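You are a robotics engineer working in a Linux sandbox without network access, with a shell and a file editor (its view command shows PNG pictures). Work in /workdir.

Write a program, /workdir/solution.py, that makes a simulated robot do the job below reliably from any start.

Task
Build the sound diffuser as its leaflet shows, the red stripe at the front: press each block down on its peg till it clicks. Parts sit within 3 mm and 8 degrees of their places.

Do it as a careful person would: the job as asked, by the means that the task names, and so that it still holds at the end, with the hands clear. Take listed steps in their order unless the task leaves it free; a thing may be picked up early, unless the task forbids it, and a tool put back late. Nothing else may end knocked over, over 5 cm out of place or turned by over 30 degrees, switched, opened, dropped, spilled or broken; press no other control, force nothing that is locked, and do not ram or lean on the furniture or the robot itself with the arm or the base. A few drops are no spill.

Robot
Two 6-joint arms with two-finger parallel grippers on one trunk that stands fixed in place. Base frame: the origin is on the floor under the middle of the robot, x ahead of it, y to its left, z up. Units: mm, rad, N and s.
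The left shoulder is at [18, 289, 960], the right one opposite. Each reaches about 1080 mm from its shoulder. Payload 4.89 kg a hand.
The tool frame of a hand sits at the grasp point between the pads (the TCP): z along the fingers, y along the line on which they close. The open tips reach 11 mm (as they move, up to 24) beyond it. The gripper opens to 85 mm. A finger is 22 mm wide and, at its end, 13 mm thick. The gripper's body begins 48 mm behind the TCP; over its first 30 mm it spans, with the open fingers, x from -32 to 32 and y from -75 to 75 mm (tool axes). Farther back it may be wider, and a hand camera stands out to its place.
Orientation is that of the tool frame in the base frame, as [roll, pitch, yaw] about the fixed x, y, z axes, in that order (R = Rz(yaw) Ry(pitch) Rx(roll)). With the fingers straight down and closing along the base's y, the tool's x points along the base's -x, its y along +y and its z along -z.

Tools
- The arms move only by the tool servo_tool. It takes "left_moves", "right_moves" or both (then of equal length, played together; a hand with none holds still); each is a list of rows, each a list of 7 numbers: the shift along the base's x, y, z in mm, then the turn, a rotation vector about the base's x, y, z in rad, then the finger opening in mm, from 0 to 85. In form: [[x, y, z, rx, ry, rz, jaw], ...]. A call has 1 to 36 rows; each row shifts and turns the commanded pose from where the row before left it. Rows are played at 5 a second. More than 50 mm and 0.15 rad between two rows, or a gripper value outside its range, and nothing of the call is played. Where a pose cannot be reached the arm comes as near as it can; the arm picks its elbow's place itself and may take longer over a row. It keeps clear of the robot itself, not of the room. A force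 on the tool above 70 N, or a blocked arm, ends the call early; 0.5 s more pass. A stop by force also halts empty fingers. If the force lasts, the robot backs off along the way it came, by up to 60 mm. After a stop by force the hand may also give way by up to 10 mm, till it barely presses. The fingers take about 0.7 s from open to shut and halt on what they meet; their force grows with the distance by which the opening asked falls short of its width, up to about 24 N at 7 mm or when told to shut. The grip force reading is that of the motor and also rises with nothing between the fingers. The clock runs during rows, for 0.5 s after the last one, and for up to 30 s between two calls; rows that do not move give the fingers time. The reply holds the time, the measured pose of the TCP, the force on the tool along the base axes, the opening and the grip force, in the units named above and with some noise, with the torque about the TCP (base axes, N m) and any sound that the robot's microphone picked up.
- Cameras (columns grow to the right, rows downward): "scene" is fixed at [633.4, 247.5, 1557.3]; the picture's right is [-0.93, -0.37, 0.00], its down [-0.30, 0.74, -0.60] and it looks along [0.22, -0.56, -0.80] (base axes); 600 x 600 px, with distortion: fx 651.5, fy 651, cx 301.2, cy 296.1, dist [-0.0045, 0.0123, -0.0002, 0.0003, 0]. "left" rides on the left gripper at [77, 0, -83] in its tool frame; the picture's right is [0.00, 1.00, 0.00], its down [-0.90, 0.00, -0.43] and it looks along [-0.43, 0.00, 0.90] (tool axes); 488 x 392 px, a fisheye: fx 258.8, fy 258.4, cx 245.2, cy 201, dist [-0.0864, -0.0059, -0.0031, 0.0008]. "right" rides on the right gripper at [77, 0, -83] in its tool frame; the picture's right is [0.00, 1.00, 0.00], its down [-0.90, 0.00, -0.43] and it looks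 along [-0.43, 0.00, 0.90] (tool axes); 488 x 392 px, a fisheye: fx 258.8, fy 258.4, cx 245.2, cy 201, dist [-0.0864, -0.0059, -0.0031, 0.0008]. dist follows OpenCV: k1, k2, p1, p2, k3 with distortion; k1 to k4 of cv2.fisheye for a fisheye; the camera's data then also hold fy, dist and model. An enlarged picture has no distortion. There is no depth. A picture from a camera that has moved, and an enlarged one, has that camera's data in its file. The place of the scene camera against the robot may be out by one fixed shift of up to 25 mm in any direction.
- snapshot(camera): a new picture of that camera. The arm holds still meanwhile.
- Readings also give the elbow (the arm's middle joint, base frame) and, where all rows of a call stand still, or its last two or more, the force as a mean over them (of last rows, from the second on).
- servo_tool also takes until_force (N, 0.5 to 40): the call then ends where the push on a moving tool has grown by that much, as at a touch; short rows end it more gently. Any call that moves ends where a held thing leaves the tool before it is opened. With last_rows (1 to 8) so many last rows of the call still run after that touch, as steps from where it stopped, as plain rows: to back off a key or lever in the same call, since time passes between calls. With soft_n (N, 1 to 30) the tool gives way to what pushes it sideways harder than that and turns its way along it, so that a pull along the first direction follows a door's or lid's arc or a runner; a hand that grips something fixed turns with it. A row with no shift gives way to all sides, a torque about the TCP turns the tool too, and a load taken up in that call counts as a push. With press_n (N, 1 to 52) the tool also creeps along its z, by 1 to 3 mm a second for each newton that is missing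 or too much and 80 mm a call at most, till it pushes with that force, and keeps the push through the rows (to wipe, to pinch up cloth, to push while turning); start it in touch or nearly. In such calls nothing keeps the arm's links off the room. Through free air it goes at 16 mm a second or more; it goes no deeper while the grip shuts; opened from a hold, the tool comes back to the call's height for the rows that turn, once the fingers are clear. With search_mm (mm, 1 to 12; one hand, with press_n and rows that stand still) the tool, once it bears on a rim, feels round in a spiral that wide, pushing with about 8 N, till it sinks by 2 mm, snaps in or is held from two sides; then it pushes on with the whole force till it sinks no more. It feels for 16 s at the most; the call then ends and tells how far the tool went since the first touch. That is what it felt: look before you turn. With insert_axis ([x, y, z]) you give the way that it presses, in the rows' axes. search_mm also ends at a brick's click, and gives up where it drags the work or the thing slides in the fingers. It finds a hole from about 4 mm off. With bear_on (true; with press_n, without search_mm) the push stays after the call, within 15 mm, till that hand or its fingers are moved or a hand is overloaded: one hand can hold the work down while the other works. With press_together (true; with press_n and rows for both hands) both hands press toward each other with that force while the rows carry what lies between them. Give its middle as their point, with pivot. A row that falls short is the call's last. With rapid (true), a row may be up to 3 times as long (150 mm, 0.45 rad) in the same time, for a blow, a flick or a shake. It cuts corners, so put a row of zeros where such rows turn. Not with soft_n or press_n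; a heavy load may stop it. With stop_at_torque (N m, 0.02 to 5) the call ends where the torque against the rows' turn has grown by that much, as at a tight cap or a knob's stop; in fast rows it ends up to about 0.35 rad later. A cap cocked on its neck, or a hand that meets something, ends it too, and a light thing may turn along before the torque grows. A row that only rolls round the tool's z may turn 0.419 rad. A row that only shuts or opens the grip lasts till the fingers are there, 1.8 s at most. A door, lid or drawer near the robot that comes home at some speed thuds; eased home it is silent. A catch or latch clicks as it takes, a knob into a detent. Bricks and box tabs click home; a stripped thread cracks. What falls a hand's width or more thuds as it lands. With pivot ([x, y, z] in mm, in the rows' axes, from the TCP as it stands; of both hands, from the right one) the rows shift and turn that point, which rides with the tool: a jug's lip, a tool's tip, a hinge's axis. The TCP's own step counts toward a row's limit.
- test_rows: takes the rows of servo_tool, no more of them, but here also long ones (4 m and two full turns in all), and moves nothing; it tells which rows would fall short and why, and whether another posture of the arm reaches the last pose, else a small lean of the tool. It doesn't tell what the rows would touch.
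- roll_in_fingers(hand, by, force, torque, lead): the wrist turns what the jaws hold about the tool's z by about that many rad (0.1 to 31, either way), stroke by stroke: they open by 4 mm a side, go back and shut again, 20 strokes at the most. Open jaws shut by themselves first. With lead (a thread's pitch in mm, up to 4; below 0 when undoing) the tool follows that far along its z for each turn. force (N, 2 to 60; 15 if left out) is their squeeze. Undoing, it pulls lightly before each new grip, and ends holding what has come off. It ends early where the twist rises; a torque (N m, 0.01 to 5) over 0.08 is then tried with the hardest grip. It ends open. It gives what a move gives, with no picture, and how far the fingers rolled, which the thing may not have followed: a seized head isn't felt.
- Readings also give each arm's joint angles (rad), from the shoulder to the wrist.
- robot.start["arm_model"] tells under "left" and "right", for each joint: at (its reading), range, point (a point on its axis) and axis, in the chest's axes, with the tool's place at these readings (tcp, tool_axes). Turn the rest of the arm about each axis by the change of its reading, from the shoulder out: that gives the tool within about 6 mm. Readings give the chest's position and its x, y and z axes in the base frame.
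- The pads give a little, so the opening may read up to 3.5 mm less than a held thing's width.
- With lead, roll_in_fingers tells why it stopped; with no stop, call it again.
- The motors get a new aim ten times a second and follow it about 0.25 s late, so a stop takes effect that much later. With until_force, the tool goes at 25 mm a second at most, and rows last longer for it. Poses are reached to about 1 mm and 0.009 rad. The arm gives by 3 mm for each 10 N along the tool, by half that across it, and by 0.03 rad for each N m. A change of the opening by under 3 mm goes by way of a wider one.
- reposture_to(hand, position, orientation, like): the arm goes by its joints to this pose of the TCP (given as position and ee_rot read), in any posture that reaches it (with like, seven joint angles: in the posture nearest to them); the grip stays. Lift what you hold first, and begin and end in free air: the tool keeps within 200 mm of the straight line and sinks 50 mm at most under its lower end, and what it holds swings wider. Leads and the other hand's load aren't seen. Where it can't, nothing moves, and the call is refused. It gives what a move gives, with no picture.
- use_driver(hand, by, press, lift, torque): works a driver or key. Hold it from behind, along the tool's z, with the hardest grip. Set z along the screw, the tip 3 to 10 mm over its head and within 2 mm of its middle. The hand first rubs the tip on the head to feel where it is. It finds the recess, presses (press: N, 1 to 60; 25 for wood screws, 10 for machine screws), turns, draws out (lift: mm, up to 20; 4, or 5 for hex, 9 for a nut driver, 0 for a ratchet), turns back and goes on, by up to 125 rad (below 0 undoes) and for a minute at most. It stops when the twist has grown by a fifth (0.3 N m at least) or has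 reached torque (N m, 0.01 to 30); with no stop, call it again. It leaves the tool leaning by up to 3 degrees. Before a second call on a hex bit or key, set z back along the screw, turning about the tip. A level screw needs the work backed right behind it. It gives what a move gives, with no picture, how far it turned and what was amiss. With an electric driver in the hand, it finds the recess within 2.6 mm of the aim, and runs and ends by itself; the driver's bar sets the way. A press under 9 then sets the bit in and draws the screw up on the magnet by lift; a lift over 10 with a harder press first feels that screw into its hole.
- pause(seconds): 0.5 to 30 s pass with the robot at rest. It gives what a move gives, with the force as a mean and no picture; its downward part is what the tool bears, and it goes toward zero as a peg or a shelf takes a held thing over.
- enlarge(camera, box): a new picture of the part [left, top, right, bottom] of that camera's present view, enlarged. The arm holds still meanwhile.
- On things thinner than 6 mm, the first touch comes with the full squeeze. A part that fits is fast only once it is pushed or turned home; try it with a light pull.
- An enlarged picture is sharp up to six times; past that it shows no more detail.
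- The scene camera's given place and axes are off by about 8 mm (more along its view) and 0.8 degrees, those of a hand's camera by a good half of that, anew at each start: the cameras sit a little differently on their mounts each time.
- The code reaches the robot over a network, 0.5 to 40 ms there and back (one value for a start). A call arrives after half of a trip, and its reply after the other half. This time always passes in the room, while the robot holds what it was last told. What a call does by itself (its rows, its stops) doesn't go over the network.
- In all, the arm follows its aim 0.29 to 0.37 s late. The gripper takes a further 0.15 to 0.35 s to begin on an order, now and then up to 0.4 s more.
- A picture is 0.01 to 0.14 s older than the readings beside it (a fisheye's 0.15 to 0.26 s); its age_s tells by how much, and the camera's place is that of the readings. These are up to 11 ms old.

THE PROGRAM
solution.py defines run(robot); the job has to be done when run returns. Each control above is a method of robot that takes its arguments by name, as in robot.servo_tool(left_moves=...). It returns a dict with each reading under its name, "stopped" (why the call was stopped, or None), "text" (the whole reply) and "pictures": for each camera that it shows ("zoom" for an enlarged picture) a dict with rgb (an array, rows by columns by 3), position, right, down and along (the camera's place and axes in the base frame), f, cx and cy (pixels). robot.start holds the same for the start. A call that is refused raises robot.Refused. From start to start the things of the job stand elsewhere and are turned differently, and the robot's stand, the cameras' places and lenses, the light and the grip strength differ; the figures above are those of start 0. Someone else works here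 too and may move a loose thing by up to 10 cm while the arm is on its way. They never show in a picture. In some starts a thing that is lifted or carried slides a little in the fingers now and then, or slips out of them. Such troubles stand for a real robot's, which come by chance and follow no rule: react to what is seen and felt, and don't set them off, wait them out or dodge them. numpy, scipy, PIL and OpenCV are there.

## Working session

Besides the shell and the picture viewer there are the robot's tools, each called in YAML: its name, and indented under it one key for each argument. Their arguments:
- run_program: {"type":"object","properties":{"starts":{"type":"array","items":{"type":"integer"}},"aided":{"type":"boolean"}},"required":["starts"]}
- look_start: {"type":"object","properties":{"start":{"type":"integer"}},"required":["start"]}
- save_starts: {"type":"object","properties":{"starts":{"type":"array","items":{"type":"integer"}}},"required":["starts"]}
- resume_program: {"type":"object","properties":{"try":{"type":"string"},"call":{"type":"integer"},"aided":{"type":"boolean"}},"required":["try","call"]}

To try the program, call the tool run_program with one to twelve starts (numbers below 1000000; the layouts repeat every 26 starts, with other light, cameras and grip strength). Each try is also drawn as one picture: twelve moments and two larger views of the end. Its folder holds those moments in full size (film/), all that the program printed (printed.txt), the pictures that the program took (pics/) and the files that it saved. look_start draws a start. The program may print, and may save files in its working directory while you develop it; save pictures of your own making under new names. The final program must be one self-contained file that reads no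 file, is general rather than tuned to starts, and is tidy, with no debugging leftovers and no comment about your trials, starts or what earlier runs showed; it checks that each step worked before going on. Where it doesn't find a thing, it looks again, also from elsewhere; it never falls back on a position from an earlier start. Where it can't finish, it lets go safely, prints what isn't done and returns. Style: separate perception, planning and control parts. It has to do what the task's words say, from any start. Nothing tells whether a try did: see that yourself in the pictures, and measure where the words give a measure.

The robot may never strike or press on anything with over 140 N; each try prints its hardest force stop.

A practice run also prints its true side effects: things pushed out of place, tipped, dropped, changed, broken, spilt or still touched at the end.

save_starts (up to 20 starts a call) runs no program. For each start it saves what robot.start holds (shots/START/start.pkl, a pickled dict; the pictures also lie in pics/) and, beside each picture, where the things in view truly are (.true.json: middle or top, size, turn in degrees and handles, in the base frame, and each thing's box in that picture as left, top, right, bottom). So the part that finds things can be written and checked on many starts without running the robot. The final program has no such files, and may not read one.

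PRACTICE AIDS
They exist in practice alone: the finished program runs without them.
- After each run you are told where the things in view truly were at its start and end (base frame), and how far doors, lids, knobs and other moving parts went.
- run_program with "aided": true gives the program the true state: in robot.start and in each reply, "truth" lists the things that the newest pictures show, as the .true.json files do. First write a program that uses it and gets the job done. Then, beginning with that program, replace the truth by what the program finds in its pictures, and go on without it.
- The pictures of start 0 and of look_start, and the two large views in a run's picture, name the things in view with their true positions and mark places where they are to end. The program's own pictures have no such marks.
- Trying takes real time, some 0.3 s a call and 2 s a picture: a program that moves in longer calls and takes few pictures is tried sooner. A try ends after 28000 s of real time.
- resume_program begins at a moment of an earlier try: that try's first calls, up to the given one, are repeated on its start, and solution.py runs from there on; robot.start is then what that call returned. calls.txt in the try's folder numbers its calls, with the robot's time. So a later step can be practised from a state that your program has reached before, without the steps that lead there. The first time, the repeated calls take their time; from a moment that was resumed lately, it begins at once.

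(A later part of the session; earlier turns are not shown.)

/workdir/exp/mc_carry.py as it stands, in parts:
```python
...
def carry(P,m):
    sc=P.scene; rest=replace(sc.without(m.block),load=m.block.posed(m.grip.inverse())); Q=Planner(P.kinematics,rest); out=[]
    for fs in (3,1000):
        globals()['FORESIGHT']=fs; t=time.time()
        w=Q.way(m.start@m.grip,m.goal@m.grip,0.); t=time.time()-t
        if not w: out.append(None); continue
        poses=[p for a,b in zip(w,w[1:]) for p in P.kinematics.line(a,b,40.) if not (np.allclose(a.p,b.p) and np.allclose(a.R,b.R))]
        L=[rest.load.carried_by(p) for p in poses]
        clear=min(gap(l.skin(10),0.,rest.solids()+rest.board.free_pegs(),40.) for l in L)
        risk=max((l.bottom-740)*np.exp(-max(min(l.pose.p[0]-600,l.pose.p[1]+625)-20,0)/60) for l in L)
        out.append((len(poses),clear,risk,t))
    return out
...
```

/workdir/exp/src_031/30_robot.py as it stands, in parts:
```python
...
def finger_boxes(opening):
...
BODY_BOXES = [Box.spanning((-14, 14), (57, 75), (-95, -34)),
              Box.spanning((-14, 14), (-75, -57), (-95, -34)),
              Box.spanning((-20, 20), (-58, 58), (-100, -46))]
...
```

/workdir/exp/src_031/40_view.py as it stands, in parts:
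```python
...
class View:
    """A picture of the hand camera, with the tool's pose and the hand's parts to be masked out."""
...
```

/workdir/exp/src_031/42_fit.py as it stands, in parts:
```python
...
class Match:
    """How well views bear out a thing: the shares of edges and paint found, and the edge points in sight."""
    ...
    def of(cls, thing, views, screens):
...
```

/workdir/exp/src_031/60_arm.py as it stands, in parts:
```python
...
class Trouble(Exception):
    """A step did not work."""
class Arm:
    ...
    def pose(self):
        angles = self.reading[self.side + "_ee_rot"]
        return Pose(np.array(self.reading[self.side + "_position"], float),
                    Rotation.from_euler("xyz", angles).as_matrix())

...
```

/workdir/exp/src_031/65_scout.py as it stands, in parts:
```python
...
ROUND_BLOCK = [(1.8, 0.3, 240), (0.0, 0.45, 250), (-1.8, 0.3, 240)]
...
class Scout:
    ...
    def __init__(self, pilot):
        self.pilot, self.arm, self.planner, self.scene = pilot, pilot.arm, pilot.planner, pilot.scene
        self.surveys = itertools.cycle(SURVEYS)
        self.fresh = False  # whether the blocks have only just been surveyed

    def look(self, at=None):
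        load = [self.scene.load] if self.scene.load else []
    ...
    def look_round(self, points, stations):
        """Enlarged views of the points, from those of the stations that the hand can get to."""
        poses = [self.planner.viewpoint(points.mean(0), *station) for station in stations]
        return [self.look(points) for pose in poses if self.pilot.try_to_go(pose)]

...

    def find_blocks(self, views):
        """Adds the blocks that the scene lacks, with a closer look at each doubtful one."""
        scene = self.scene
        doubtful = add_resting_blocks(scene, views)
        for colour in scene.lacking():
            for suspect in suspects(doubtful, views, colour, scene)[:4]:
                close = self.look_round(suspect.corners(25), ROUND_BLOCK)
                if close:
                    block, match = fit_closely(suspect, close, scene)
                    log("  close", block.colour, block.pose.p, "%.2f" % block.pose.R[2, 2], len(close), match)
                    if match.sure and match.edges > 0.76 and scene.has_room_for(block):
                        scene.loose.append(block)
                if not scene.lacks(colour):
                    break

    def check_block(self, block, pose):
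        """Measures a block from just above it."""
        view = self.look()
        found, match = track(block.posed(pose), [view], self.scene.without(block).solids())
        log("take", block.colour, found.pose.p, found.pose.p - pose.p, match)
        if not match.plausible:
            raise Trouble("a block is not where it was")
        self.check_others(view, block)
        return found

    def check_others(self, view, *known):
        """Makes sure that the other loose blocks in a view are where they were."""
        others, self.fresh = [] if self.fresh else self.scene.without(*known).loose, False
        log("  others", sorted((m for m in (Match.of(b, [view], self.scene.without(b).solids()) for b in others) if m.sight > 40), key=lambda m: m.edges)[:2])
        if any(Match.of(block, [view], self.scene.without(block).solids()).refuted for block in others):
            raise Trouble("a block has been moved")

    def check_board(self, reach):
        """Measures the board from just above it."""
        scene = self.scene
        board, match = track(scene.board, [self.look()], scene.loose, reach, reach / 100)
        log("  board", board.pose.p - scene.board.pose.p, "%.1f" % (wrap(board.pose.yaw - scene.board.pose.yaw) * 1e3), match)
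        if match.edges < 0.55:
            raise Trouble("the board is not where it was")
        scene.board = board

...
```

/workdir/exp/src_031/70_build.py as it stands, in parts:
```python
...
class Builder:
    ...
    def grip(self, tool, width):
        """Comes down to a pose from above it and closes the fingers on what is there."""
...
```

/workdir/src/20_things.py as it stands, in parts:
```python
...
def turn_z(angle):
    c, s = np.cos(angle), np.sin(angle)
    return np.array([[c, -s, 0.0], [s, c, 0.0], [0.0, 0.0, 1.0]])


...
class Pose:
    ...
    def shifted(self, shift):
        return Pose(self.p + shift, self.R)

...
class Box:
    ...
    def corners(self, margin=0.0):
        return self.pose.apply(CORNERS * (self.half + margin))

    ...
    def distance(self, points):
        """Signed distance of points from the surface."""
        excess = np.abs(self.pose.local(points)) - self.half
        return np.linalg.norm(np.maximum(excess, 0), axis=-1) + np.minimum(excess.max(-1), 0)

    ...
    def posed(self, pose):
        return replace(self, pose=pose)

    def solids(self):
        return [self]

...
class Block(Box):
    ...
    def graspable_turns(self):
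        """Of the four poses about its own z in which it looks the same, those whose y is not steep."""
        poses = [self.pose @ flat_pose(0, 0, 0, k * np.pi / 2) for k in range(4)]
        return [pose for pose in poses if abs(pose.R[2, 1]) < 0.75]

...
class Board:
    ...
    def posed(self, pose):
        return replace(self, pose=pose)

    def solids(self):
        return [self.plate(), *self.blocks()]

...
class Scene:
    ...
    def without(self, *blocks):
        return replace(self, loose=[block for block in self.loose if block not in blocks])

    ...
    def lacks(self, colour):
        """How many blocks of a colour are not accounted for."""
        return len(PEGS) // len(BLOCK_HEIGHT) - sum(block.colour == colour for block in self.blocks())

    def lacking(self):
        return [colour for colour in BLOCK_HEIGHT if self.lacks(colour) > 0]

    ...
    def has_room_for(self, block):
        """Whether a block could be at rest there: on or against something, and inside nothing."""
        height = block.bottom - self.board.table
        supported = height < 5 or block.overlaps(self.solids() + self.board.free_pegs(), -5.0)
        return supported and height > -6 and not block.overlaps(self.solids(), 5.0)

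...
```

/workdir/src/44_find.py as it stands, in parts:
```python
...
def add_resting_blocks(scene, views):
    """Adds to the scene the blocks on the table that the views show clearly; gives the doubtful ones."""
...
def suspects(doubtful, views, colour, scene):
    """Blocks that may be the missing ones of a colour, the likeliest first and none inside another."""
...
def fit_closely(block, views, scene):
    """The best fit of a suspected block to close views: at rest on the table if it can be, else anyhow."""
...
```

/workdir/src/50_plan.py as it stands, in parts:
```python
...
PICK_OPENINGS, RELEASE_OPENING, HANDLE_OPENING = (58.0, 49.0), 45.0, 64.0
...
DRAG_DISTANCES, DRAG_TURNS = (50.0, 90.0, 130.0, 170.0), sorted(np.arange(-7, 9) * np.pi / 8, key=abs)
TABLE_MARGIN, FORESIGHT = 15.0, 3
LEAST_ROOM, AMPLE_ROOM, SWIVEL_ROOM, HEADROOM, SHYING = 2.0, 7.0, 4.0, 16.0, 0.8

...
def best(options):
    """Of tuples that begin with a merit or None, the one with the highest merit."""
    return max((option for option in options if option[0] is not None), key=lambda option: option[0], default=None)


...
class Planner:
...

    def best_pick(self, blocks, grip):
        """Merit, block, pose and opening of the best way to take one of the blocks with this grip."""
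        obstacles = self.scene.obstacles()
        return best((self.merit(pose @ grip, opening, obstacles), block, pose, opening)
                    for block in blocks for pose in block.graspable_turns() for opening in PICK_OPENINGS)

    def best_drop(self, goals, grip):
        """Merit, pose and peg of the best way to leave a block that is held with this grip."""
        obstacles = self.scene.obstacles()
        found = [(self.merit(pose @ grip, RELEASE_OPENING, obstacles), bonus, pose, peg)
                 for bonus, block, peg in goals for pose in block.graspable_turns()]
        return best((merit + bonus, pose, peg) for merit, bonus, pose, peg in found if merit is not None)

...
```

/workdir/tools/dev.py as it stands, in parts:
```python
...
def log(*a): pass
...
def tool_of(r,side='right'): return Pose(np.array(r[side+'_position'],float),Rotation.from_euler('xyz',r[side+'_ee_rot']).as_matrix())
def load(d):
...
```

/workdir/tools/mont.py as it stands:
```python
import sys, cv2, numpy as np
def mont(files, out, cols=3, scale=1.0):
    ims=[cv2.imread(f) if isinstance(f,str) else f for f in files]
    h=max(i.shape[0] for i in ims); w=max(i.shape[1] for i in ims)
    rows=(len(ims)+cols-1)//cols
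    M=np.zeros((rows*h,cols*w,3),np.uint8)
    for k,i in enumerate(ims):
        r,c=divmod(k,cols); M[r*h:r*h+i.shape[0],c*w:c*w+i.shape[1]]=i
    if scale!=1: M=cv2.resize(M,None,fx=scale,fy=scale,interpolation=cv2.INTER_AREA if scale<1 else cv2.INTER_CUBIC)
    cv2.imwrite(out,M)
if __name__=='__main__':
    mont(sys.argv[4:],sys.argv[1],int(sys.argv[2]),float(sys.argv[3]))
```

```bash
cd /workdir && cat > exp/t33.py <<'E'
exec(open('/workdir/tools/dev.py').read())
import re
good=[];bad=[]
for d in sorted(glob.glob('runs/029_*'))+['runs/026_start23','runs/026_start46']:
    if not os.path.exists(d+'/rec.pkl'): continue
    s,calls=pickle.load(open(d+'/rec.pkl','rb')); S=pickle.load(open(d+'/states.pkl','rb')); rng=np.random.default_rng(0)
    for c in map(int,re.findall(r'^\[(\d+)\] take',open(d+'/log.txt').read(),re.M)):
        own,arm=pickle.loads(S[c]); sc=own['scene']; last=[r for _,_,r in calls[:c] if 'right_position' in r][-1]
        v=View(calls[c-1][2]['pictures']['right'],arm['camera'],tool_of(last),finger_boxes(last['right_opening'])+BODY_BOXES)
        m=Match.of(sc.board,[v],sc.loose+sc.fixtures); good.append((m.edges,m.paint,m.sight))
        off=sc.board.posed(sc.board.pose.shifted(rng.uniform(25,100)*turn_z(rng.uniform(0,6.3))[:,0]))
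        m=Match.of(off,[v],sc.loose+sc.fixtures); bad.append((m.edges,m.paint,m.sight))
for A in (np.array(good),np.array(bad)):
    B=A[A[:,2]>40]; print(len(A),len(B),np.percentile(B[:,0],[0,2,5,25,50,75,95,100]),np.percentile(B[:,1],[0,2,5,25,50,75,95,100]))
A=np.array(good); print(A[A[:,2]>40][np.argsort(A[A[:,2]>40][:,0])[:8]])
E
OMP_NUM_THREADS=1 python3 exp/t33.py; cat /tmp/bash_jobs.1000/36d5b9cf7767/stdout | tail -n 5
```

```text
156 148 [0.77 0.79 0.82 0.89 0.92 0.94 0.97 1.  ] [0.   0.66 0.73 0.85 0.91 0.95 1.   1.  ]
156 139 [0.13 0.16 0.2  0.3  0.37 0.45 0.57 0.62] [0.   0.   0.   0.12 0.27 0.36 0.53 1.  ]
[[  0.77   0.85 225.  ]
 [  0.79   0.89 332.  ]
 [  0.79   0.9  303.  ]
 [  0.79   0.91 172.  ]
 [  0.79   1.   186.  ]
 [  0.8    1.    41.  ]
 [  0.81   0.92 130.  ]
 [  0.82   0.84 756.  ]]
293 no way late/early []
cream 68 rows [16.03 15.41] [31. 30.] clear [16. 16.] risk [21.74 24.5 ] t [0.25 0.25]
orange 74 rows [16.2  15.58] [27. 26.] clear [16. 16.] risk [25.57 29.71] t [0.24 0.24]
teal 74 rows [15.93 15.05] [24. 24.] clear [16. 16.] risk [19.69 25.91] t [0.22 0.21]
brown 77 rows [16.48 15.01] [27. 24.] clear [13.55 13.55] risk [25.5 33.7] t [0.19 0.19]
```

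```bash
cd /workdir && python3 - <<'E'
p='/workdir/src/50_plan.py'; s=open(p).read()
s=s.replace("TABLE_MARGIN, FORESIGHT = 15.0, 3\n","TABLE_MARGIN, FORESIGHT = 15.0, 2\n")
old=s[s.index('    def best_pick'):s.index('    def best_drop')]
new='''    def best_pick(self, blocks, grip):
        """Merit, block, pose and opening of the best way to take one of the blocks with this grip.

        Blocks near the board go first, so that the others need not be carried over them.
        """
        obstacles, plate = self.scene.obstacles(), self.scene.board.plate()
        found = [(self.merit(pose @ grip, opening, obstacles), block, pose, opening)
                 for block in blocks for pose in block.graspable_turns() for opening in PICK_OPENINGS]
        return best((merit - 0.004 * plate.distance(pose.p).clip(0), block, pose, opening)
                    for merit, block, pose, opening in found if merit is not None)

'''
s=s.replace(old,new)
open(p,'w').write(s)

p='/workdir/src/65_scout.py'; s=open(p).read()
old=s[s.index('    def check_others'):s.index('    def check_board')]
new='''    def check_others(self, view, *known):
        """Makes sure that the board and the other loose blocks in a view are where they were."""
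        scene, fresh, self.fresh = self.scene, self.fresh, False
        if fresh:
            return
        log("  others", Match.of(scene.board, [view], scene.loose + scene.fixtures), sorted((m for m in (Match.of(b, [view], scene.without(b).solids()) for b in scene.without(*known).loose) if m.sight > 40), key=lambda m: m.edges)[:2])
        if Match.of(scene.board, [view], scene.loose + scene.fixtures).refuted:
            raise Trouble("the board has been moved")
        if any(Match.of(block, [view], scene.without(block).solids()).refuted for block in scene.without(*known).loose):
            raise Trouble("a block has been moved")

'''
s=s.replace(old,new)
old=s[s.index('    def find_blocks'):s.index('    def check_block')]
new='''    def find_blocks(self, views):
        """Adds the blocks that the scene lacks, with a closer look at the doubtful ones, new places first."""
        scene = self.scene
        doubtful = add_resting_blocks(scene, views)
        for colour in scene.lacking():
            found = suspects(doubtful, views, colour, scene)
            for suspect in sorted(found, key=lambda block: sum(block.distance(self.cleared) < 0))[:4]:
                if scene.lacks(colour) and not self.confirm(suspect):
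                    self.cleared = np.vstack([self.cleared, suspect.pose.p])

    def confirm(self, suspect):
        """Looks closely at a suspected block; true if it is one, which then is added to the scene."""
        close = self.look_round(suspect.corners(25), ROUND_BLOCK)
        if close:
            block, match = fit_closely(suspect, close, self.scene)
            log("  close", block.colour, block.pose.p, "%.2f" % block.pose.R[2, 2], len(close), match)
            if match.sure and match.edges > 0.76 and self.scene.has_room_for(block):
                self.scene.loose.append(block)
                return True
        return False

'''
s=s.replace(old,new)
s=s.replace("        self.fresh = False  # whether the blocks have only just been surveyed\n","        self.fresh = False  # whether the blocks have only just been surveyed\n        self.cleared = np.zeros((0, 3))  # the places where a close look showed no block\n")
open(p,'w').write(s)
E
export OMP_NUM_THREADS=1 OPENBLAS_NUM_THREADS=1; sed -i 's/for fs in (3,1000)/for fs in (2,1000)/' exp/mc_carry.py; time python3 exp/mc_carry.py "range(26)"
```

```text
323 no way late/early []
cream 78 rows [13.56 12.87] [22. 20.] clear [16. 16.] risk [18.34 21.18] t [0.23 0.23]
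orange 81 rows [11.6  10.88] [25. 25.] clear [16. 16.] risk [14.79 16.44] t [0.2  0.19]
teal 84 rows [11.86 10.52] [23. 23.] clear [16. 16.] risk [8.51 9.5 ] t [0.18 0.17]
brown 80 rows [14.01 12.2 ] [24. 24.] clear [16. 16.] risk [11.4  16.45] t [0.19 0.17]
real	7m8.787s
user	13m31.387s
sys	0m0.693s
```

```bash
cd /workdir && ls src tools exp | head -100 && python3 tools/final.py /workdir/solution.py && wc solution.py && md5sum solution.py
```

```text
exp:
b0.txt
b1.txt
base.py
bench
bench.py
bench.sh
bench_0.7_new.txt
bench_0.7_old.txt
bench_0_new.txt
bench_0_old.txt
bench_1.2_new.txt
bench_make.py
col.py
e2.py
e3.py
e4.py
e5.py
e6.py
fit1.py
fit2.py
grid.py
mc_carry.py
mc_cases.pkl
mc_hard.py
mc_hard.txt
mc_make.py
mc_moved.py
mc_moved.txt
mc_run.py
mc_show.py
o0.txt
o1.txt
paints.pkl
r0.txt
r1.txt
scene_1_113.pkl
scene_1_21.pkl
scene_1_51.pkl
scene_1_82.pkl
scene_3_127.pkl
scene_3_158.pkl
scene_3_21.pkl
scene_3_96.pkl
scene_5_160.pkl
scene_5_191.pkl
scene_5_21.pkl
scene_6_114.pkl
scene_6_145.pkl
scene_6_21.pkl
scene_8_114.pkl
scene_8_21.pkl
scene_8_52.pkl
scene_8_83.pkl
scene_9_113.pkl
scene_9_21.pkl
scene_9_52.pkl
scene_9_83.pkl
sol_018.py
sol_031.py
src_022
src_025
src_031
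src_before_rewrite
t1.py
t10.py
t11.py
t12.py
t13.py
t14.py
t15.py
t16.py
t17.py
t18.py
t19.py
t2.py
t20.py
t21.py
t22.py
t23.py
t24.py
t25.py
t26.py
t27.py
t28.py
t29.py
t3.py
t30.py
t31.py
t32.py
t33.py
t4.py
t5.py
t6.py
t7.py
t8.py
t9.py
x1.py
x2.py
x3.py
once only: ['__matmul__', 'run']
undefined: set()
2075 lines
 2075 11157 98262 solution.py
a656b117b9a40a430d996c99d3a18ae7  solution.py
```

run_program:
  starts: [1016,1014]

```text
start 1016: the program ran to its end; ended at 651 s after 348 calls; force stops 0; side effects: none; picture: runs/032_start1016/film.png
truly, at the start (base frame, mm): grey diffuser board middle [736.0, -362.0, 756.0], turned -11.0 degrees; cream diffuser block middle [709.0, -195.0, 755.0], turned 17.0 degrees; cream diffuser block middle [638.0, -566.0, 755.0], turned -93.0 degrees; cream diffuser block middle [686.0, -88.0, 755.0], turned -112.0 degrees; orange diffuser block middle [703.0, -510.0, 767.0], turned -94.0 degrees; orange diffuser block middle [822.0, -199.0, 767.0], turned -52.0 degrees; orange diffuser block middle [765.0, -545.0, 767.0], turned 89.0 degrees; teal diffuser block middle [754.0, -124.0, 780.0], turned -95.0 degrees; teal diffuser block middle [891.0, -443.0, 780.0], turned 166.0 degrees; teal diffuser block middle [900.0, -182.0, 780.0], turned -108.0 degrees; brown diffuser block middle [857.0, -584.0, 792.0], turned -101.0 degrees; brown diffuser block middle [846.0, -77.0, 792.0], turned -100.0 degrees; brown diffuser block middle [881.0, -514.0, 792.0], turned -101.0 degrees; address label middle [742.0, 25.0, 815.0], turned -90.0 degrees; label feeder middle [786.0, 25.0, 777.0], turned -90.0 degrees; teal mailer right inner wall middle [753.0, 161.0, 741.0], turned to 0.0 degrees (shut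 90.0, open 0.0)
truly, at the end (base frame, mm): grey diffuser board middle [735.0, -365.0, 756.0], turned -89.0 degrees; cream diffuser block middle [699.0, -304.0, 773.0], turned 1.0 degrees; cream diffuser block middle [782.0, -344.0, 773.0], turned -89.0 degrees; cream diffuser block middle [742.0, -385.0, 773.0], turned -88.0 degrees; orange diffuser block middle [740.0, -304.0, 786.0], turned -89.0 degrees; orange diffuser block middle [701.0, -386.0, 786.0], turned -89.0 degrees; orange diffuser block middle [783.0, -425.0, 786.0], turned 91.0 degrees; teal diffuser block middle [700.0, -345.0, 798.0], turned -179.0 degrees; teal diffuser block middle [781.0, -303.0, 798.0], turned 91.0 degrees; teal diffuser block middle [742.0, -426.0, 798.0], turned -89.0 degrees; brown diffuser block middle [782.0, -384.0, 811.0], turned -89.0 degrees; brown diffuser block middle [702.0, -427.0, 811.0], turned -89.0 degrees; brown diffuser block middle [741.0, -344.0, 811.0], turned -89.0 degrees; diffuser leaflet middle [1091.0, -304.0, 873.0], turned -104.0 degrees; teal mailer front wall middle [668.0, 350.0, 741.0], turned to 0.0 degrees (shut 90.0, open 0.0); teal mailer left front ear middle [669.0, 459.0, 741.0], turned to -0.0 degrees (shut 90.0, open 0.0)
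truly, parts that move: teal mailer right inner wall turns from 90 (shut) to 0 (open) degrees: 0 at the start, 0 to 0 on the way, 0 at the end; teal mailer front wall turns from 90 (shut) to 0 (open) degrees: 0 at the start, 0 to 0 on the way, 0 at the end; teal mailer left front ear turns from 90 (shut) to 0 (open) degrees: -0 at the start, -0 to -0 on the way, -0 at the end; teal mailer right front ear turns from 90 (shut) to 0 (open) degrees: -0 at the start, -0 to -0 on the way, -0 at the end
Done: all blocks sit on their pegs as the leaflet shows, with the red stripe at the front.

start 1014: the program ran to its end; ended at 953 s after 519 calls; force stops 0; side effects: none; picture: runs/032_start1014/film.png
truly, at the start (base frame, mm): grey diffuser board middle [812.0, -240.0, 756.0], turned -163.0 degrees; cream diffuser block middle [747.0, -90.0, 755.0], turned -51.0 degrees; cream diffuser block middle [777.0, -407.0, 755.0], turned -101.0 degrees; cream diffuser block middle [733.0, -2.0, 755.0], turned -5.0 degrees; orange diffuser block middle [703.0, -415.0, 767.0], turned 136.0 degrees; orange diffuser block middle [843.0, -90.0, 767.0], turned -102.0 degrees; orange diffuser block middle [830.0, -478.0, 767.0], turned -83.0 degrees; teal diffuser block middle [854.0, -26.0, 780.0], turned -81.0 degrees; teal diffuser block middle [841.0, -385.0, 780.0], turned -84.0 degrees; teal diffuser block middle [931.0, -90.0, 780.0], turned -86.0 degrees; brown diffuser block middle [959.0, -485.0, 792.0], turned -73.0 degrees; brown diffuser block middle [934.0, -20.0, 792.0], turned -99.0 degrees; brown diffuser block middle [892.0, -450.0, 792.0], turned -83.0 degrees; address label middle [792.0, 125.0, 815.0], turned -90.0 degrees; label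 feeder middle [836.0, 125.0, 777.0], turned -90.0 degrees; teal mailer right inner wall middle [803.0, 261.0, 741.0], turned to 0.0 degrees (shut 90.0, open 0.0)
truly, at the end (base frame, mm): grey diffuser board middle [814.0, -241.0, 756.0], turned -90.0 degrees; cream diffuser block middle [819.0, -262.0, 773.0], turned -90.0 degrees; cream diffuser block middle [861.0, -221.0, 773.0], turned -90.0 degrees; cream diffuser block middle [779.0, -180.0, 773.0], turned -90.0 degrees; orange diffuser block middle [860.0, -303.0, 786.0], turned 179.0 degrees; orange diffuser block middle [779.0, -261.0, 786.0], turned 180.0 degrees; orange diffuser block middle [820.0, -180.0, 786.0], turned -90.0 degrees; teal diffuser block middle [861.0, -180.0, 798.0], turned -90.0 degrees; teal diffuser block middle [819.0, -302.0, 798.0], turned -90.0 degrees; teal diffuser block middle [779.0, -220.0, 798.0], turned 0.0 degrees; brown diffuser block middle [820.0, -221.0, 811.0], turned -91.0 degrees; brown diffuser block middle [778.0, -302.0, 811.0], turned -90.0 degrees; brown diffuser block middle [860.0, -262.0, 811.0], turned 180.0 degrees; diffuser leaflet middle [1115.0, -179.0, 873.0], turned -96.0 degrees; address label middle [792.0, 125.0, 815.0], turned -90.0 degrees; label feeder middle [836.0, 125.0, 777.0], turned -90.0 degrees
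truly, parts that move: teal mailer right inner wall turns from 90 (shut) to 0 (open) degrees: 0 at the start, 0 to 0 on the way, 0 at the end; teal mailer front wall turns from 90 (shut) to 0 (open) degrees: 0 at the start, 0 to 0 on the way, 0 at the end; teal mailer right front ear turns from 90 (shut) to 0 (open) degrees: -0 at the start, -0 to -0 on the way, -0 at the end
Looking again: a block slipped out of the fingers.
Looking again: a block does not sit in the fingers as it should.
Setting it down by feel: a block does not sit in the fingers as it should.
Looking again: something is in the way of setting a block down.
Setting it down by feel: a block does not sit in the fingers as it should.
Looking again: something is in the way of setting a block down.
Done: all blocks sit on their pegs as the leaflet shows, with the red stripe at the front.
```

```bash
cd /workdir && sed -n 1,520p solution.py
```

```text
"""Builds the sound diffuser that the leaflet shows, with the right arm and its hand camera.

The file has five parts: the things of the job, the robot's geometry, perception, planning
and control.  Lengths are in mm, angles in rad and forces in N, all in the base frame.
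"""
import itertools
from contextlib import suppress
from dataclasses import dataclass, field, replace
from functools import lru_cache

import cv2
import numpy as np
from scipy.ndimage import uniform_filter
from scipy.optimize import least_squares
from scipy.spatial.transform import Rotation


# ======================================================================================
# The things of the job
# ======================================================================================

BLOCK_WIDTH = 40.0
BLOCK_HEIGHT = {"cream": 30.0, "orange": 55.0, "teal": 80.0, "brown": 105.0}  # leaflet's order
BLOCK_BEVEL = 1.2
SHADES = {"cream": ("cream", "table", "shadow", "white"), "orange": ("orange", "amber"),
          "teal": ("teal",), "brown": ("brown",)}  # the paints that a colour shows, by the light on it

PLATE, PLATE_BEVEL = np.array([194.0, 164.0, 18.0]), 1.2
ROWS, COLUMNS, PITCH = 3, 4, 41.0
PEG_SETBACK, PEG_WIDTH, PEG_HEIGHT, PEG_BEVEL = 6.0, 12.0, 13.0, 2.0
STRIPE_LENGTH, STRIPE_WIDTH, STRIPE_Y = 185.0, 15.0, -72.0
FRONT_YAW, FRONT_TOLERANCE, FRONT_LIMIT = np.radians([-90.0, 8.0, 30.0])
PEGS = list(itertools.product(range(ROWS), range(COLUMNS)))  # row 0 is next to the stripe

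SHEET, SHEET_TILT = np.array([420.0, 297.0, 30.0]), 1.085  # as thick as it is with the stand behind it
PANEL_MIDDLE, PANEL_SCALE = np.array([127.0, 69.0, 0.0]), 0.629  # "from above", on the sheet
FEEDER, LABEL_OVERHANG = np.array([118.0, 120.0, 75.0]), 26.0

UP = np.array([0.0, 0.0, 1.0])


def unit(vector):
    return vector / np.linalg.norm(vector, axis=-1, keepdims=True)


def wrap(angle, period=2 * np.pi):
    return (angle + period / 2) % period - period / 2


def turn(vector):
    return Rotation.from_rotvec(vector).as_matrix()


def turn_z(angle):
    c, s = np.cos(angle), np.sin(angle)
    return np.array([[c, -s, 0.0], [s, c, 0.0], [0.0, 0.0, 1.0]])


def turn_vector(matrix):
    return Rotation.from_matrix(matrix).as_rotvec()


@dataclass(frozen=True, eq=False)
class Pose:
    """A frame: its origin p and its axes, the columns of R."""
    p: np.ndarray
    R: np.ndarray

    def __matmul__(self, other):
        return Pose(self.p + self.R @ other.p, self.R @ other.R)

    def inverse(self):
        return Pose(-self.R.T @ self.p, self.R.T)

    def apply(self, points):
        return points @ self.R.T + self.p

    def local(self, points):
        return (points - self.p) @ self.R

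    def shifted(self, shift):
        return Pose(self.p + shift, self.R)

    def raised(self, height):
        return self.shifted(UP * height)

    def nudged(self, step):
        """Shifted by step[:3] and turned by step[3:], both in its own axes."""
        return self @ Pose(np.asarray(step[:3], float), turn(step[3:]))

    def near(self, other):
        return np.linalg.norm(self.p - other.p) < 8 and np.abs(self.R - other.R).max() < 0.1

    @property
    def yaw(self):
        return np.arctan2(self.R[1, 0], self.R[0, 0])


def flat_pose(x, y, z, yaw):
    return Pose(np.array([x, y, z], float), turn_z(yaw))


CORNERS = np.array(list(itertools.product((-1.0, 1.0), repeat=3)))


@dataclass(eq=False)
class Box:
    """A cuboid: the pose of its middle and half its size."""
    pose: Pose
    half: np.ndarray

    @classmethod
    def spanning(cls, x, y, z):
        limits = np.sort(np.array([x, y, z], float))
        return cls(Pose(limits.mean(1), np.eye(3)), np.ptp(limits, axis=1) / 2)

    def carried_by(self, frame):
        return self.posed(frame @ self.pose)

    def corners(self, margin=0.0):
        return self.pose.apply(CORNERS * (self.half + margin))

    @property
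    def top(self):
        return self.pose.p[2] + np.abs(self.pose.R[2]) @ self.half

    @property
    def bottom(self):
        return 2 * self.pose.p[2] - self.top

    def distance(self, points):
        """Signed distance of points from the surface."""
        excess = np.abs(self.pose.local(points)) - self.half
        return np.linalg.norm(np.maximum(excess, 0), axis=-1) + np.minimum(excess.max(-1), 0)

    def hides(self, eye, points, margin=0.0):
        """Whether the cuboid stands between the eye and each point."""
        start = self.pose.local(eye)
        way = self.pose.local(points) - start
        way[np.abs(way) < 1e-9] = 1e-9
        a, b = (-self.half - margin - start) / way, (self.half + margin - start) / way
        enter, leave = np.minimum(a, b).max(-1), np.maximum(a, b).min(-1)
        return (enter < leave) & (enter < 1) & (leave > 0)

    def skin(self, spacing):
        """Points all over the surface."""
        ticks = [np.linspace(-h, h, int(np.ceil(2 * h / spacing)) + 1) for h in self.half]
        grid = np.stack(np.meshgrid(*ticks), -1).reshape(-1, 3)
        return self.pose.apply(grid[(np.abs(grid) > self.half - 1e-6).any(1)])

    def overlaps(self, others, depth=3.0):
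        """Whether it reaches this deep into any of the other cuboids."""
        points = np.vstack([self.skin(10), Box(self.pose, self.half / 2).skin(15)])
        return any((other.distance(points) < -depth).any() for other in others)

    def posed(self, pose):
        return replace(self, pose=pose)

    def solids(self):
        return [self]

    def outline(self, eye, spacing=5.0, level_bevel=0.0):
        """Points on the edges that show from the eye, their directions and their haziness in mm."""
        eye, axes = self.pose.local(eye), np.eye(3)
        rows = [np.zeros((0, 7))]
        for axis, first, second in itertools.product(range(3), (-1, 1), (-1, 1)):
            a, b = first * axes[axis - 1], second * axes[axis - 2]
            corner, bevel = (a + b) * self.half, level_bevel * (axis < 2)
            over_a, over_b = (eye - corner) @ a, (eye - corner) @ b
            if max(over_a, over_b) <= 0:
                continue
            if min(over_a, over_b) > 0:
                corner, haze = corner - bevel * (a + b) / 2, bevel
            else:
                corner, haze = corner - bevel * (a if (over_a > over_b) == (over_a + over_b > 0) else b), 0.0
            length = self.half[axis] - 2.5
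            ticks = np.linspace(-length, length, int(2 * length / spacing) + 1)
            rows.append(np.array([*corner, *axes[axis], haze]) + ticks[:, None] * np.eye(7)[axis])
        rows = np.vstack(rows)
        return self.pose.apply(rows[:, :3]), rows[:, 3:6] @ self.pose.R.T, rows[:, 6]

    def faces(self, ticks=(-0.65, 0.0, 0.65)):
        """Points on the faces, away from the edges."""
        face = np.array(list(itertools.product(ticks, ticks, (-1.0, 1.0))))
        return self.pose.apply(np.vstack([np.roll(face, axis, 1) for axis in range(3)]) * self.half)


@dataclass(eq=False)
class Block(Box):
    """A diffuser block.  Its own z runs from the socket to the top."""
    colour: str = ""

    @classmethod
    def at(cls, colour, pose=Pose(np.zeros(3), np.eye(3))):
        return cls(pose, np.array([BLOCK_WIDTH, BLOCK_WIDTH, BLOCK_HEIGHT[colour]]) / 2, colour)

    def resting(self, place, yaw, tilt):
        """The block standing (tilt 0) or lying (a quarter turn) on a place."""
        axes = turn_z(yaw) @ turn([0.0, tilt, 0.0])
        return self.posed(Pose(place + UP * (np.abs(axes[2]) @ self.half), axes))

    def flipped(self):
        return self.posed(self.pose.nudged([0, 0, 0, 0, np.pi, 0]))

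    def outline(self, eye):
        return super().outline(eye, 3.0, BLOCK_BEVEL)

    def patches(self):
        """Points on the surface, with the paints that they may show."""
        return [(SHADES[self.colour], self.faces())]

    def graspable_turns(self):
        """Of the four poses about its own z in which it looks the same, those whose y is not steep."""
        poses = [self.pose @ flat_pose(0, 0, 0, k * np.pi / 2) for k in range(4)]
        return [pose for pose in poses if abs(pose.R[2, 1]) < 0.75]

    @property
    def level(self):
        """Whether one of its faces looks up, more or less."""
        return np.abs(self.pose.R[2]).max() > 0.9

    @property
    def upright(self):
        return self.pose.R[2, 2] > 0.99


@dataclass(eq=False)
class Board:
    """The peg board.  Its frame lies in the plate's top, with y pointing away from the stripe."""
    pose: Pose
    built: dict = field(default_factory=dict)

    @property
    def table(self):
        return self.pose.p[2] - PLATE[2]

    @property
    def turn_to_front(self):
        """The turn that would bring the stripe to the side that faces the robot."""
        return wrap(FRONT_YAW - self.pose.yaw)

    @property
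    def askew(self):
        """Whether it needs turning.  An empty board is held to half the tolerance."""
        return abs(self.turn_to_front) > FRONT_TOLERANCE * (1.0 if self.built else 0.5)

    @staticmethod
    def peg_place(peg):
        row, column = peg
        return np.array([(column - (COLUMNS - 1) / 2) * PITCH,
                         (row - (ROWS - 1) / 2) * PITCH + PEG_SETBACK, 0.0])

    def seat(self, peg, colour):
        """A block of this colour as it sits on this peg."""
        middle = self.peg_place(peg) + UP * BLOCK_HEIGHT[colour] / 2
        return Block.at(colour, self.pose @ Pose(middle, np.eye(3)))

    def blocks(self):
        return [self.seat(peg, colour) for peg, colour in self.built.items()]

    def plate(self):
        return Box(self.pose.raised(-PLATE[2] / 2), PLATE / 2)

    def free_pegs(self):
        half = np.array([PEG_WIDTH, PEG_WIDTH, PEG_HEIGHT]) / 2
        return [Box(self.pose @ Pose(self.peg_place(peg) + UP * half[2], np.eye(3)), half)
                for peg in PEGS if peg not in self.built]

    def handles(self):
        """Each two neighbouring free pegs as one cuboid, with its y running from one to the other."""
        half = np.array([PEG_WIDTH, PITCH + PEG_WIDTH, PEG_HEIGHT]) / 2
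        places = [self.peg_place(peg) for peg in PEGS if peg not in self.built]
        for first, second in itertools.permutations(places, 2):
            x, y, _ = second - first
            if np.hypot(x, y) < PITCH + 1:
                yield Box(self.pose @ flat_pose(*(first + second)[:2] / 2, half[2], np.arctan2(-x, y)), half)

    def stripe(self):
        return Box(self.pose @ flat_pose(0, STRIPE_Y, 0, 0), np.array([STRIPE_LENGTH, STRIPE_WIDTH, 0]) / 2)

    def posed(self, pose):
        return replace(self, pose=pose)

    def solids(self):
        return [self.plate(), *self.blocks()]

    def outline(self, eye):
        parts = [self.plate().outline(eye, 6.0, PLATE_BEVEL), self.stripe().outline(eye, 6.0)]
        parts += [block.outline(eye) for block in self.blocks()]
        parts += [peg.outline(eye, 6.0, PEG_BEVEL) for peg in self.free_pegs()]
        return map(np.concatenate, zip(*parts))

    def patches(self):
        stripe = [(x, STRIPE_Y, 0) for x in np.linspace(-85, 85, 40) if abs(x) > 35]
        plate = [self.peg_place(peg) + (side * 17, 17, 0) for peg in PEGS for side in (-1, 1)]
        patches = [(("red",), self.pose.apply(np.array(stripe))), (("grey",), self.pose.apply(np.array(plate)))]
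        return patches + [patch for block in self.blocks() for patch in block.patches()]


@dataclass(eq=False)
class Leaflet:
    """The leaning leaflet.  Its frame lies on the table, at the sheet's lower edge under the panel."""
    pose: Pose

    def on_sheet(self, place):
        leaning = self.pose @ Pose(np.zeros(3), turn([SHEET_TILT, 0.0, 0.0]))
        return leaning @ Pose(place - [PANEL_MIDDLE[0], 0, 0], np.eye(3))

    def drawn(self, places):
        """Where places on the board are drawn in the panel."""
        return self.on_sheet(PANEL_MIDDLE).apply(np.asarray(places) * PANEL_SCALE)

    def posed(self, pose):
        return Leaflet(pose)

    def solids(self):
        return [Box(self.on_sheet(SHEET * [0, 0.5, -0.5]), SHEET / 2)]

    def outline(self, eye):
        frames = [(np.zeros(3), PLATE[:2]), (np.array([0, STRIPE_Y, 0]), (STRIPE_LENGTH, STRIPE_WIDTH))]
        frames += [(Board.peg_place(peg), (BLOCK_WIDTH, BLOCK_WIDTH)) for peg in PEGS]
        parts = [Box(self.on_sheet(PANEL_MIDDLE + place * PANEL_SCALE), np.append(size, 0) * PANEL_SCALE / 2)
                 .outline(eye) for place, size in frames]
        return map(np.concatenate, zip(*parts))

    def patches(self):
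        ticks = np.linspace(-70, 70, 12)
        paper = [(side * (PLATE[0] / 2 + 9), y, 0) for y in ticks for side in (-1, 1)]
        return [(("red",), self.drawn([(x, STRIPE_Y, 0) for x in ticks])),
                (("white", "cream", "table"), self.drawn(paper))]


class Feeder(Box):
    """The label feeder that stands beside the blocks.  Its label sticks out towards the robot."""

    def patches(self):
        return [(("grey", "white"), self.faces())]

    def with_label(self):
        away = flat_pose(*self.pose.p, wrap(self.pose.yaw, np.pi / 2))
        extra = np.array([LABEL_OVERHANG / 2, 0.0, 0.0])
        return Box(away @ Pose(-extra, np.eye(3)), self.half + extra + 2)


@dataclass
class Scene:
    """All that is known of the table."""
    board: Board = None
    loose: list = field(default_factory=list)
    fixtures: list = field(default_factory=list)
    pattern: dict = field(default_factory=dict)
    tabletop: np.ndarray = None  # the outline of an area that is sure to be table
    load: Block = None  # the block in the hand, in the tool's frame
    tried: list = field(default_factory=list)  # the tool's poses in the moves that have just failed

    def without(self, *blocks):
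        return replace(self, loose=[block for block in self.loose if block not in blocks])

    def solids(self):
        return self.loose + self.board.solids() + self.fixtures

    def obstacles(self):
        """What the hand must keep clear of.  A finger may just brush a peg's chamfer."""
        pegs = [Box(peg.pose, peg.half - [3.2, 3.2, 0.0]) for peg in self.board.free_pegs()]
        return self.solids() + pegs

    def blocks(self):
        return self.loose + self.board.blocks()

    @property
    def seated(self):
        return len(self.board.built) if self.board else 0

    def lacks(self, colour):
        """How many blocks of a colour are not accounted for."""
        return len(PEGS) // len(BLOCK_HEIGHT) - sum(block.colour == colour for block in self.blocks())

    def lacking(self):
        return [colour for colour in BLOCK_HEIGHT if self.lacks(colour) > 0]

    def inland(self, place):
        """How far a place lies inside the area that is sure to be table."""
        return cv2.pointPolygonTest(self.tabletop, (float(place[0]), float(place[1])), True)

    def has_room_for(self, block):
        """Whether a block could be at rest there: on or against something, and inside nothing."""
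        height = block.bottom - self.board.table
        supported = height < 5 or block.overlaps(self.solids() + self.board.free_pegs(), -5.0)
        return supported and height > -6 and not block.overlaps(self.solids(), 5.0)

    def stands(self, block):
        return block.upright and block.bottom < self.board.table + 5

    def open_pegs(self, colour):
        return [peg for peg in PEGS if self.pattern[peg] == colour and peg not in self.board.built]

    def peg_under(self, block):
        """The peg that a loose block has slid onto, if it is one of its own."""
        for peg in self.open_pegs(block.colour):
            off = block.pose.p - self.board.seat(peg, block.colour).pose.p
            if block.upright and np.linalg.norm(off[:2]) < 3 and off[2] < 9:
                return peg
        return None

    def next_colour(self):
        return next((colour for colour in BLOCK_HEIGHT if self.open_pegs(colour)), None)


# ======================================================================================
# The robot's geometry
# ======================================================================================

FINGERS_DOWN = np.diag([-1.0, 1.0, -1.0])
SHUT, WIDE_OPEN = 0.0, 85.0
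FINGER_WIDTH, FINGER_THICKNESS = 22.0, 13.5
CAMERA_PLACE = np.array([77.0, 0.0, -84.0])


def hand_axes(heading, lean=0.0):
    """Tool axes with the camera looking towards heading and the fingers leaning that way."""
    return turn_z(heading) @ turn([0.0, -lean, 0.0]) @ FINGERS_DOWN


def heading_of(axes):
    return np.arctan2(-axes[0, 1], axes[1, 1])


def tip_reach(opening):
    """How far the finger tips stand beyond the TCP."""
    return np.sqrt(57.15 ** 2 - (opening / 2 - 5.7) ** 2) - 33.2


def finger_boxes(opening):
    gap, tip, width = opening / 2, tip_reach(opening), FINGER_WIDTH / 2
    boxes = []
    for side in (-1, 1):
        boxes.append(Box.spanning((-width, width), (side * gap, side * (gap + FINGER_THICKNESS)),
                                  (tip - 39, tip)))
        boxes.append(Box.spanning((-14, 14), (side * gap, side * (gap + 19)), (tip - 58, tip - 37)))
        boxes.append(Box.spanning((-14, 14), (side * gap, side * (gap + 31)), (tip - 58, tip - 43)))
    return boxes


BODY_BOXES = [Box.spanning((-14, 14), (57, 75), (-95, -34)),
              Box.spanning((-14, 14), (-75, -57), (-95, -34)),
              Box.spanning((-20, 20), (-58, 58), (-100, -46))]
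WRIST_BOXES = [Box.spanning((-38, 38), (-38, 38), (-200, -100)),
               Box.spanning((-70, -36), (-34, 34), (-170, -98)),
               Box.spanning((38, 99), (-14, 14), (-128, -82))]


class Kinematics:
    """What the arm can reach in its elbow-up posture, from the robot's own arm model."""
    BEND_RESERVE, ROLL_RESERVE, LINK_RADIUS = 10.0, 0.12, 62.0

    def __init__(self, model, chest):
        point, axis = np.array(model["point"]), np.array(model["axis"])
        tcp, along = np.array(model["tcp"]), np.array(model["tool_axes"])[2]
        normal = axis[1]

        def span(a, b):
            return np.linalg.norm(np.cross(a - b, normal))

        self.base = point[0] + chest
        self.tool = (tcp - point[5]) @ along
        wrist = tcp - self.tool * along
        self.offset = (wrist - point[0]) @ normal
        self.link = span(wrist, point[4])
        self.length = span(point[3], point[1]) + span(point[4], point[3])
        self.roll_range = model["range"][6][1]

    def bearing(self, point):
        return np.arctan2(point[1] - self.base[1], point[0] - self.base[0])

    def polar(self, bearing, radius, height):
        return np.append(self.base[:2] + radius * np.array([np.cos(bearing), np.sin(bearing)]), height)

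    def drawn_in(self, pose, radius):
        """The pose, brought in towards the shoulder if it lies farther out than radius."""
        radius = min(radius, np.linalg.norm((pose.p - self.base)[:2]))
        return Pose(self.polar(self.bearing(pose.p), radius, pose.p[2]), pose.R)

    def posture(self, pose):
        """The arm's stretch, its last joint's angle and three points along the wrist."""
        along = pose.R[:, 2]
        wrist = pose.p - self.tool * along
        radius = max(np.linalg.norm((wrist - self.base)[:2]), 2 * abs(self.offset))
        normal = turn_z(self.bearing(wrist) - np.arcsin(self.offset / radius))[:, 1]
        outward = unit(np.cross(along, normal))
        knee = wrist - self.link * outward
        forearm_end = knee - self.offset * normal
        roll = np.arctan2(outward @ pose.R[:, 1], -outward @ pose.R[:, 0])
        return np.linalg.norm(forearm_end - self.base), roll, np.array([wrist, knee, forearm_end])

    def reaches(self, pose, spare=0.0):
        """Whether the arm reaches a pose with its reserves, and with this share of them on top."""
        stretch, roll, _ = self.posture(pose)
        return (stretch < self.length - self.BEND_RESERVE * (1 + spare)
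                and abs(roll) < self.roll_range - self.ROLL_RESERVE * (1 + spare))

    def line(self, start, end, step=40.0, step_angle=0.13):
        """Poses from start to end; the wrist turns the way that its last joint allows."""
        def unwrapped(pose):
            rough = self.bearing(pose.p) - self.posture(pose)[1]
            return rough + wrap(heading_of(pose.R) - rough)

        first, last = unwrapped(start), unwrapped(end)
        lean = turn_z(-first) @ start.R
        change = turn_vector(turn_z(-last) @ end.R @ lean.T)
        angle = np.hypot(last - first, np.linalg.norm(change))
        count = int(np.ceil(max(np.linalg.norm(end.p - start.p) / step, angle / step_angle, 1)))
        return [Pose(start.p + t * (end.p - start.p),
                     turn_z(first + t * (last - first)) @ turn(t * change) @ lean)
                for t in np.arange(1, count + 1) / count]


# ======================================================================================
# Perception
# ======================================================================================
```

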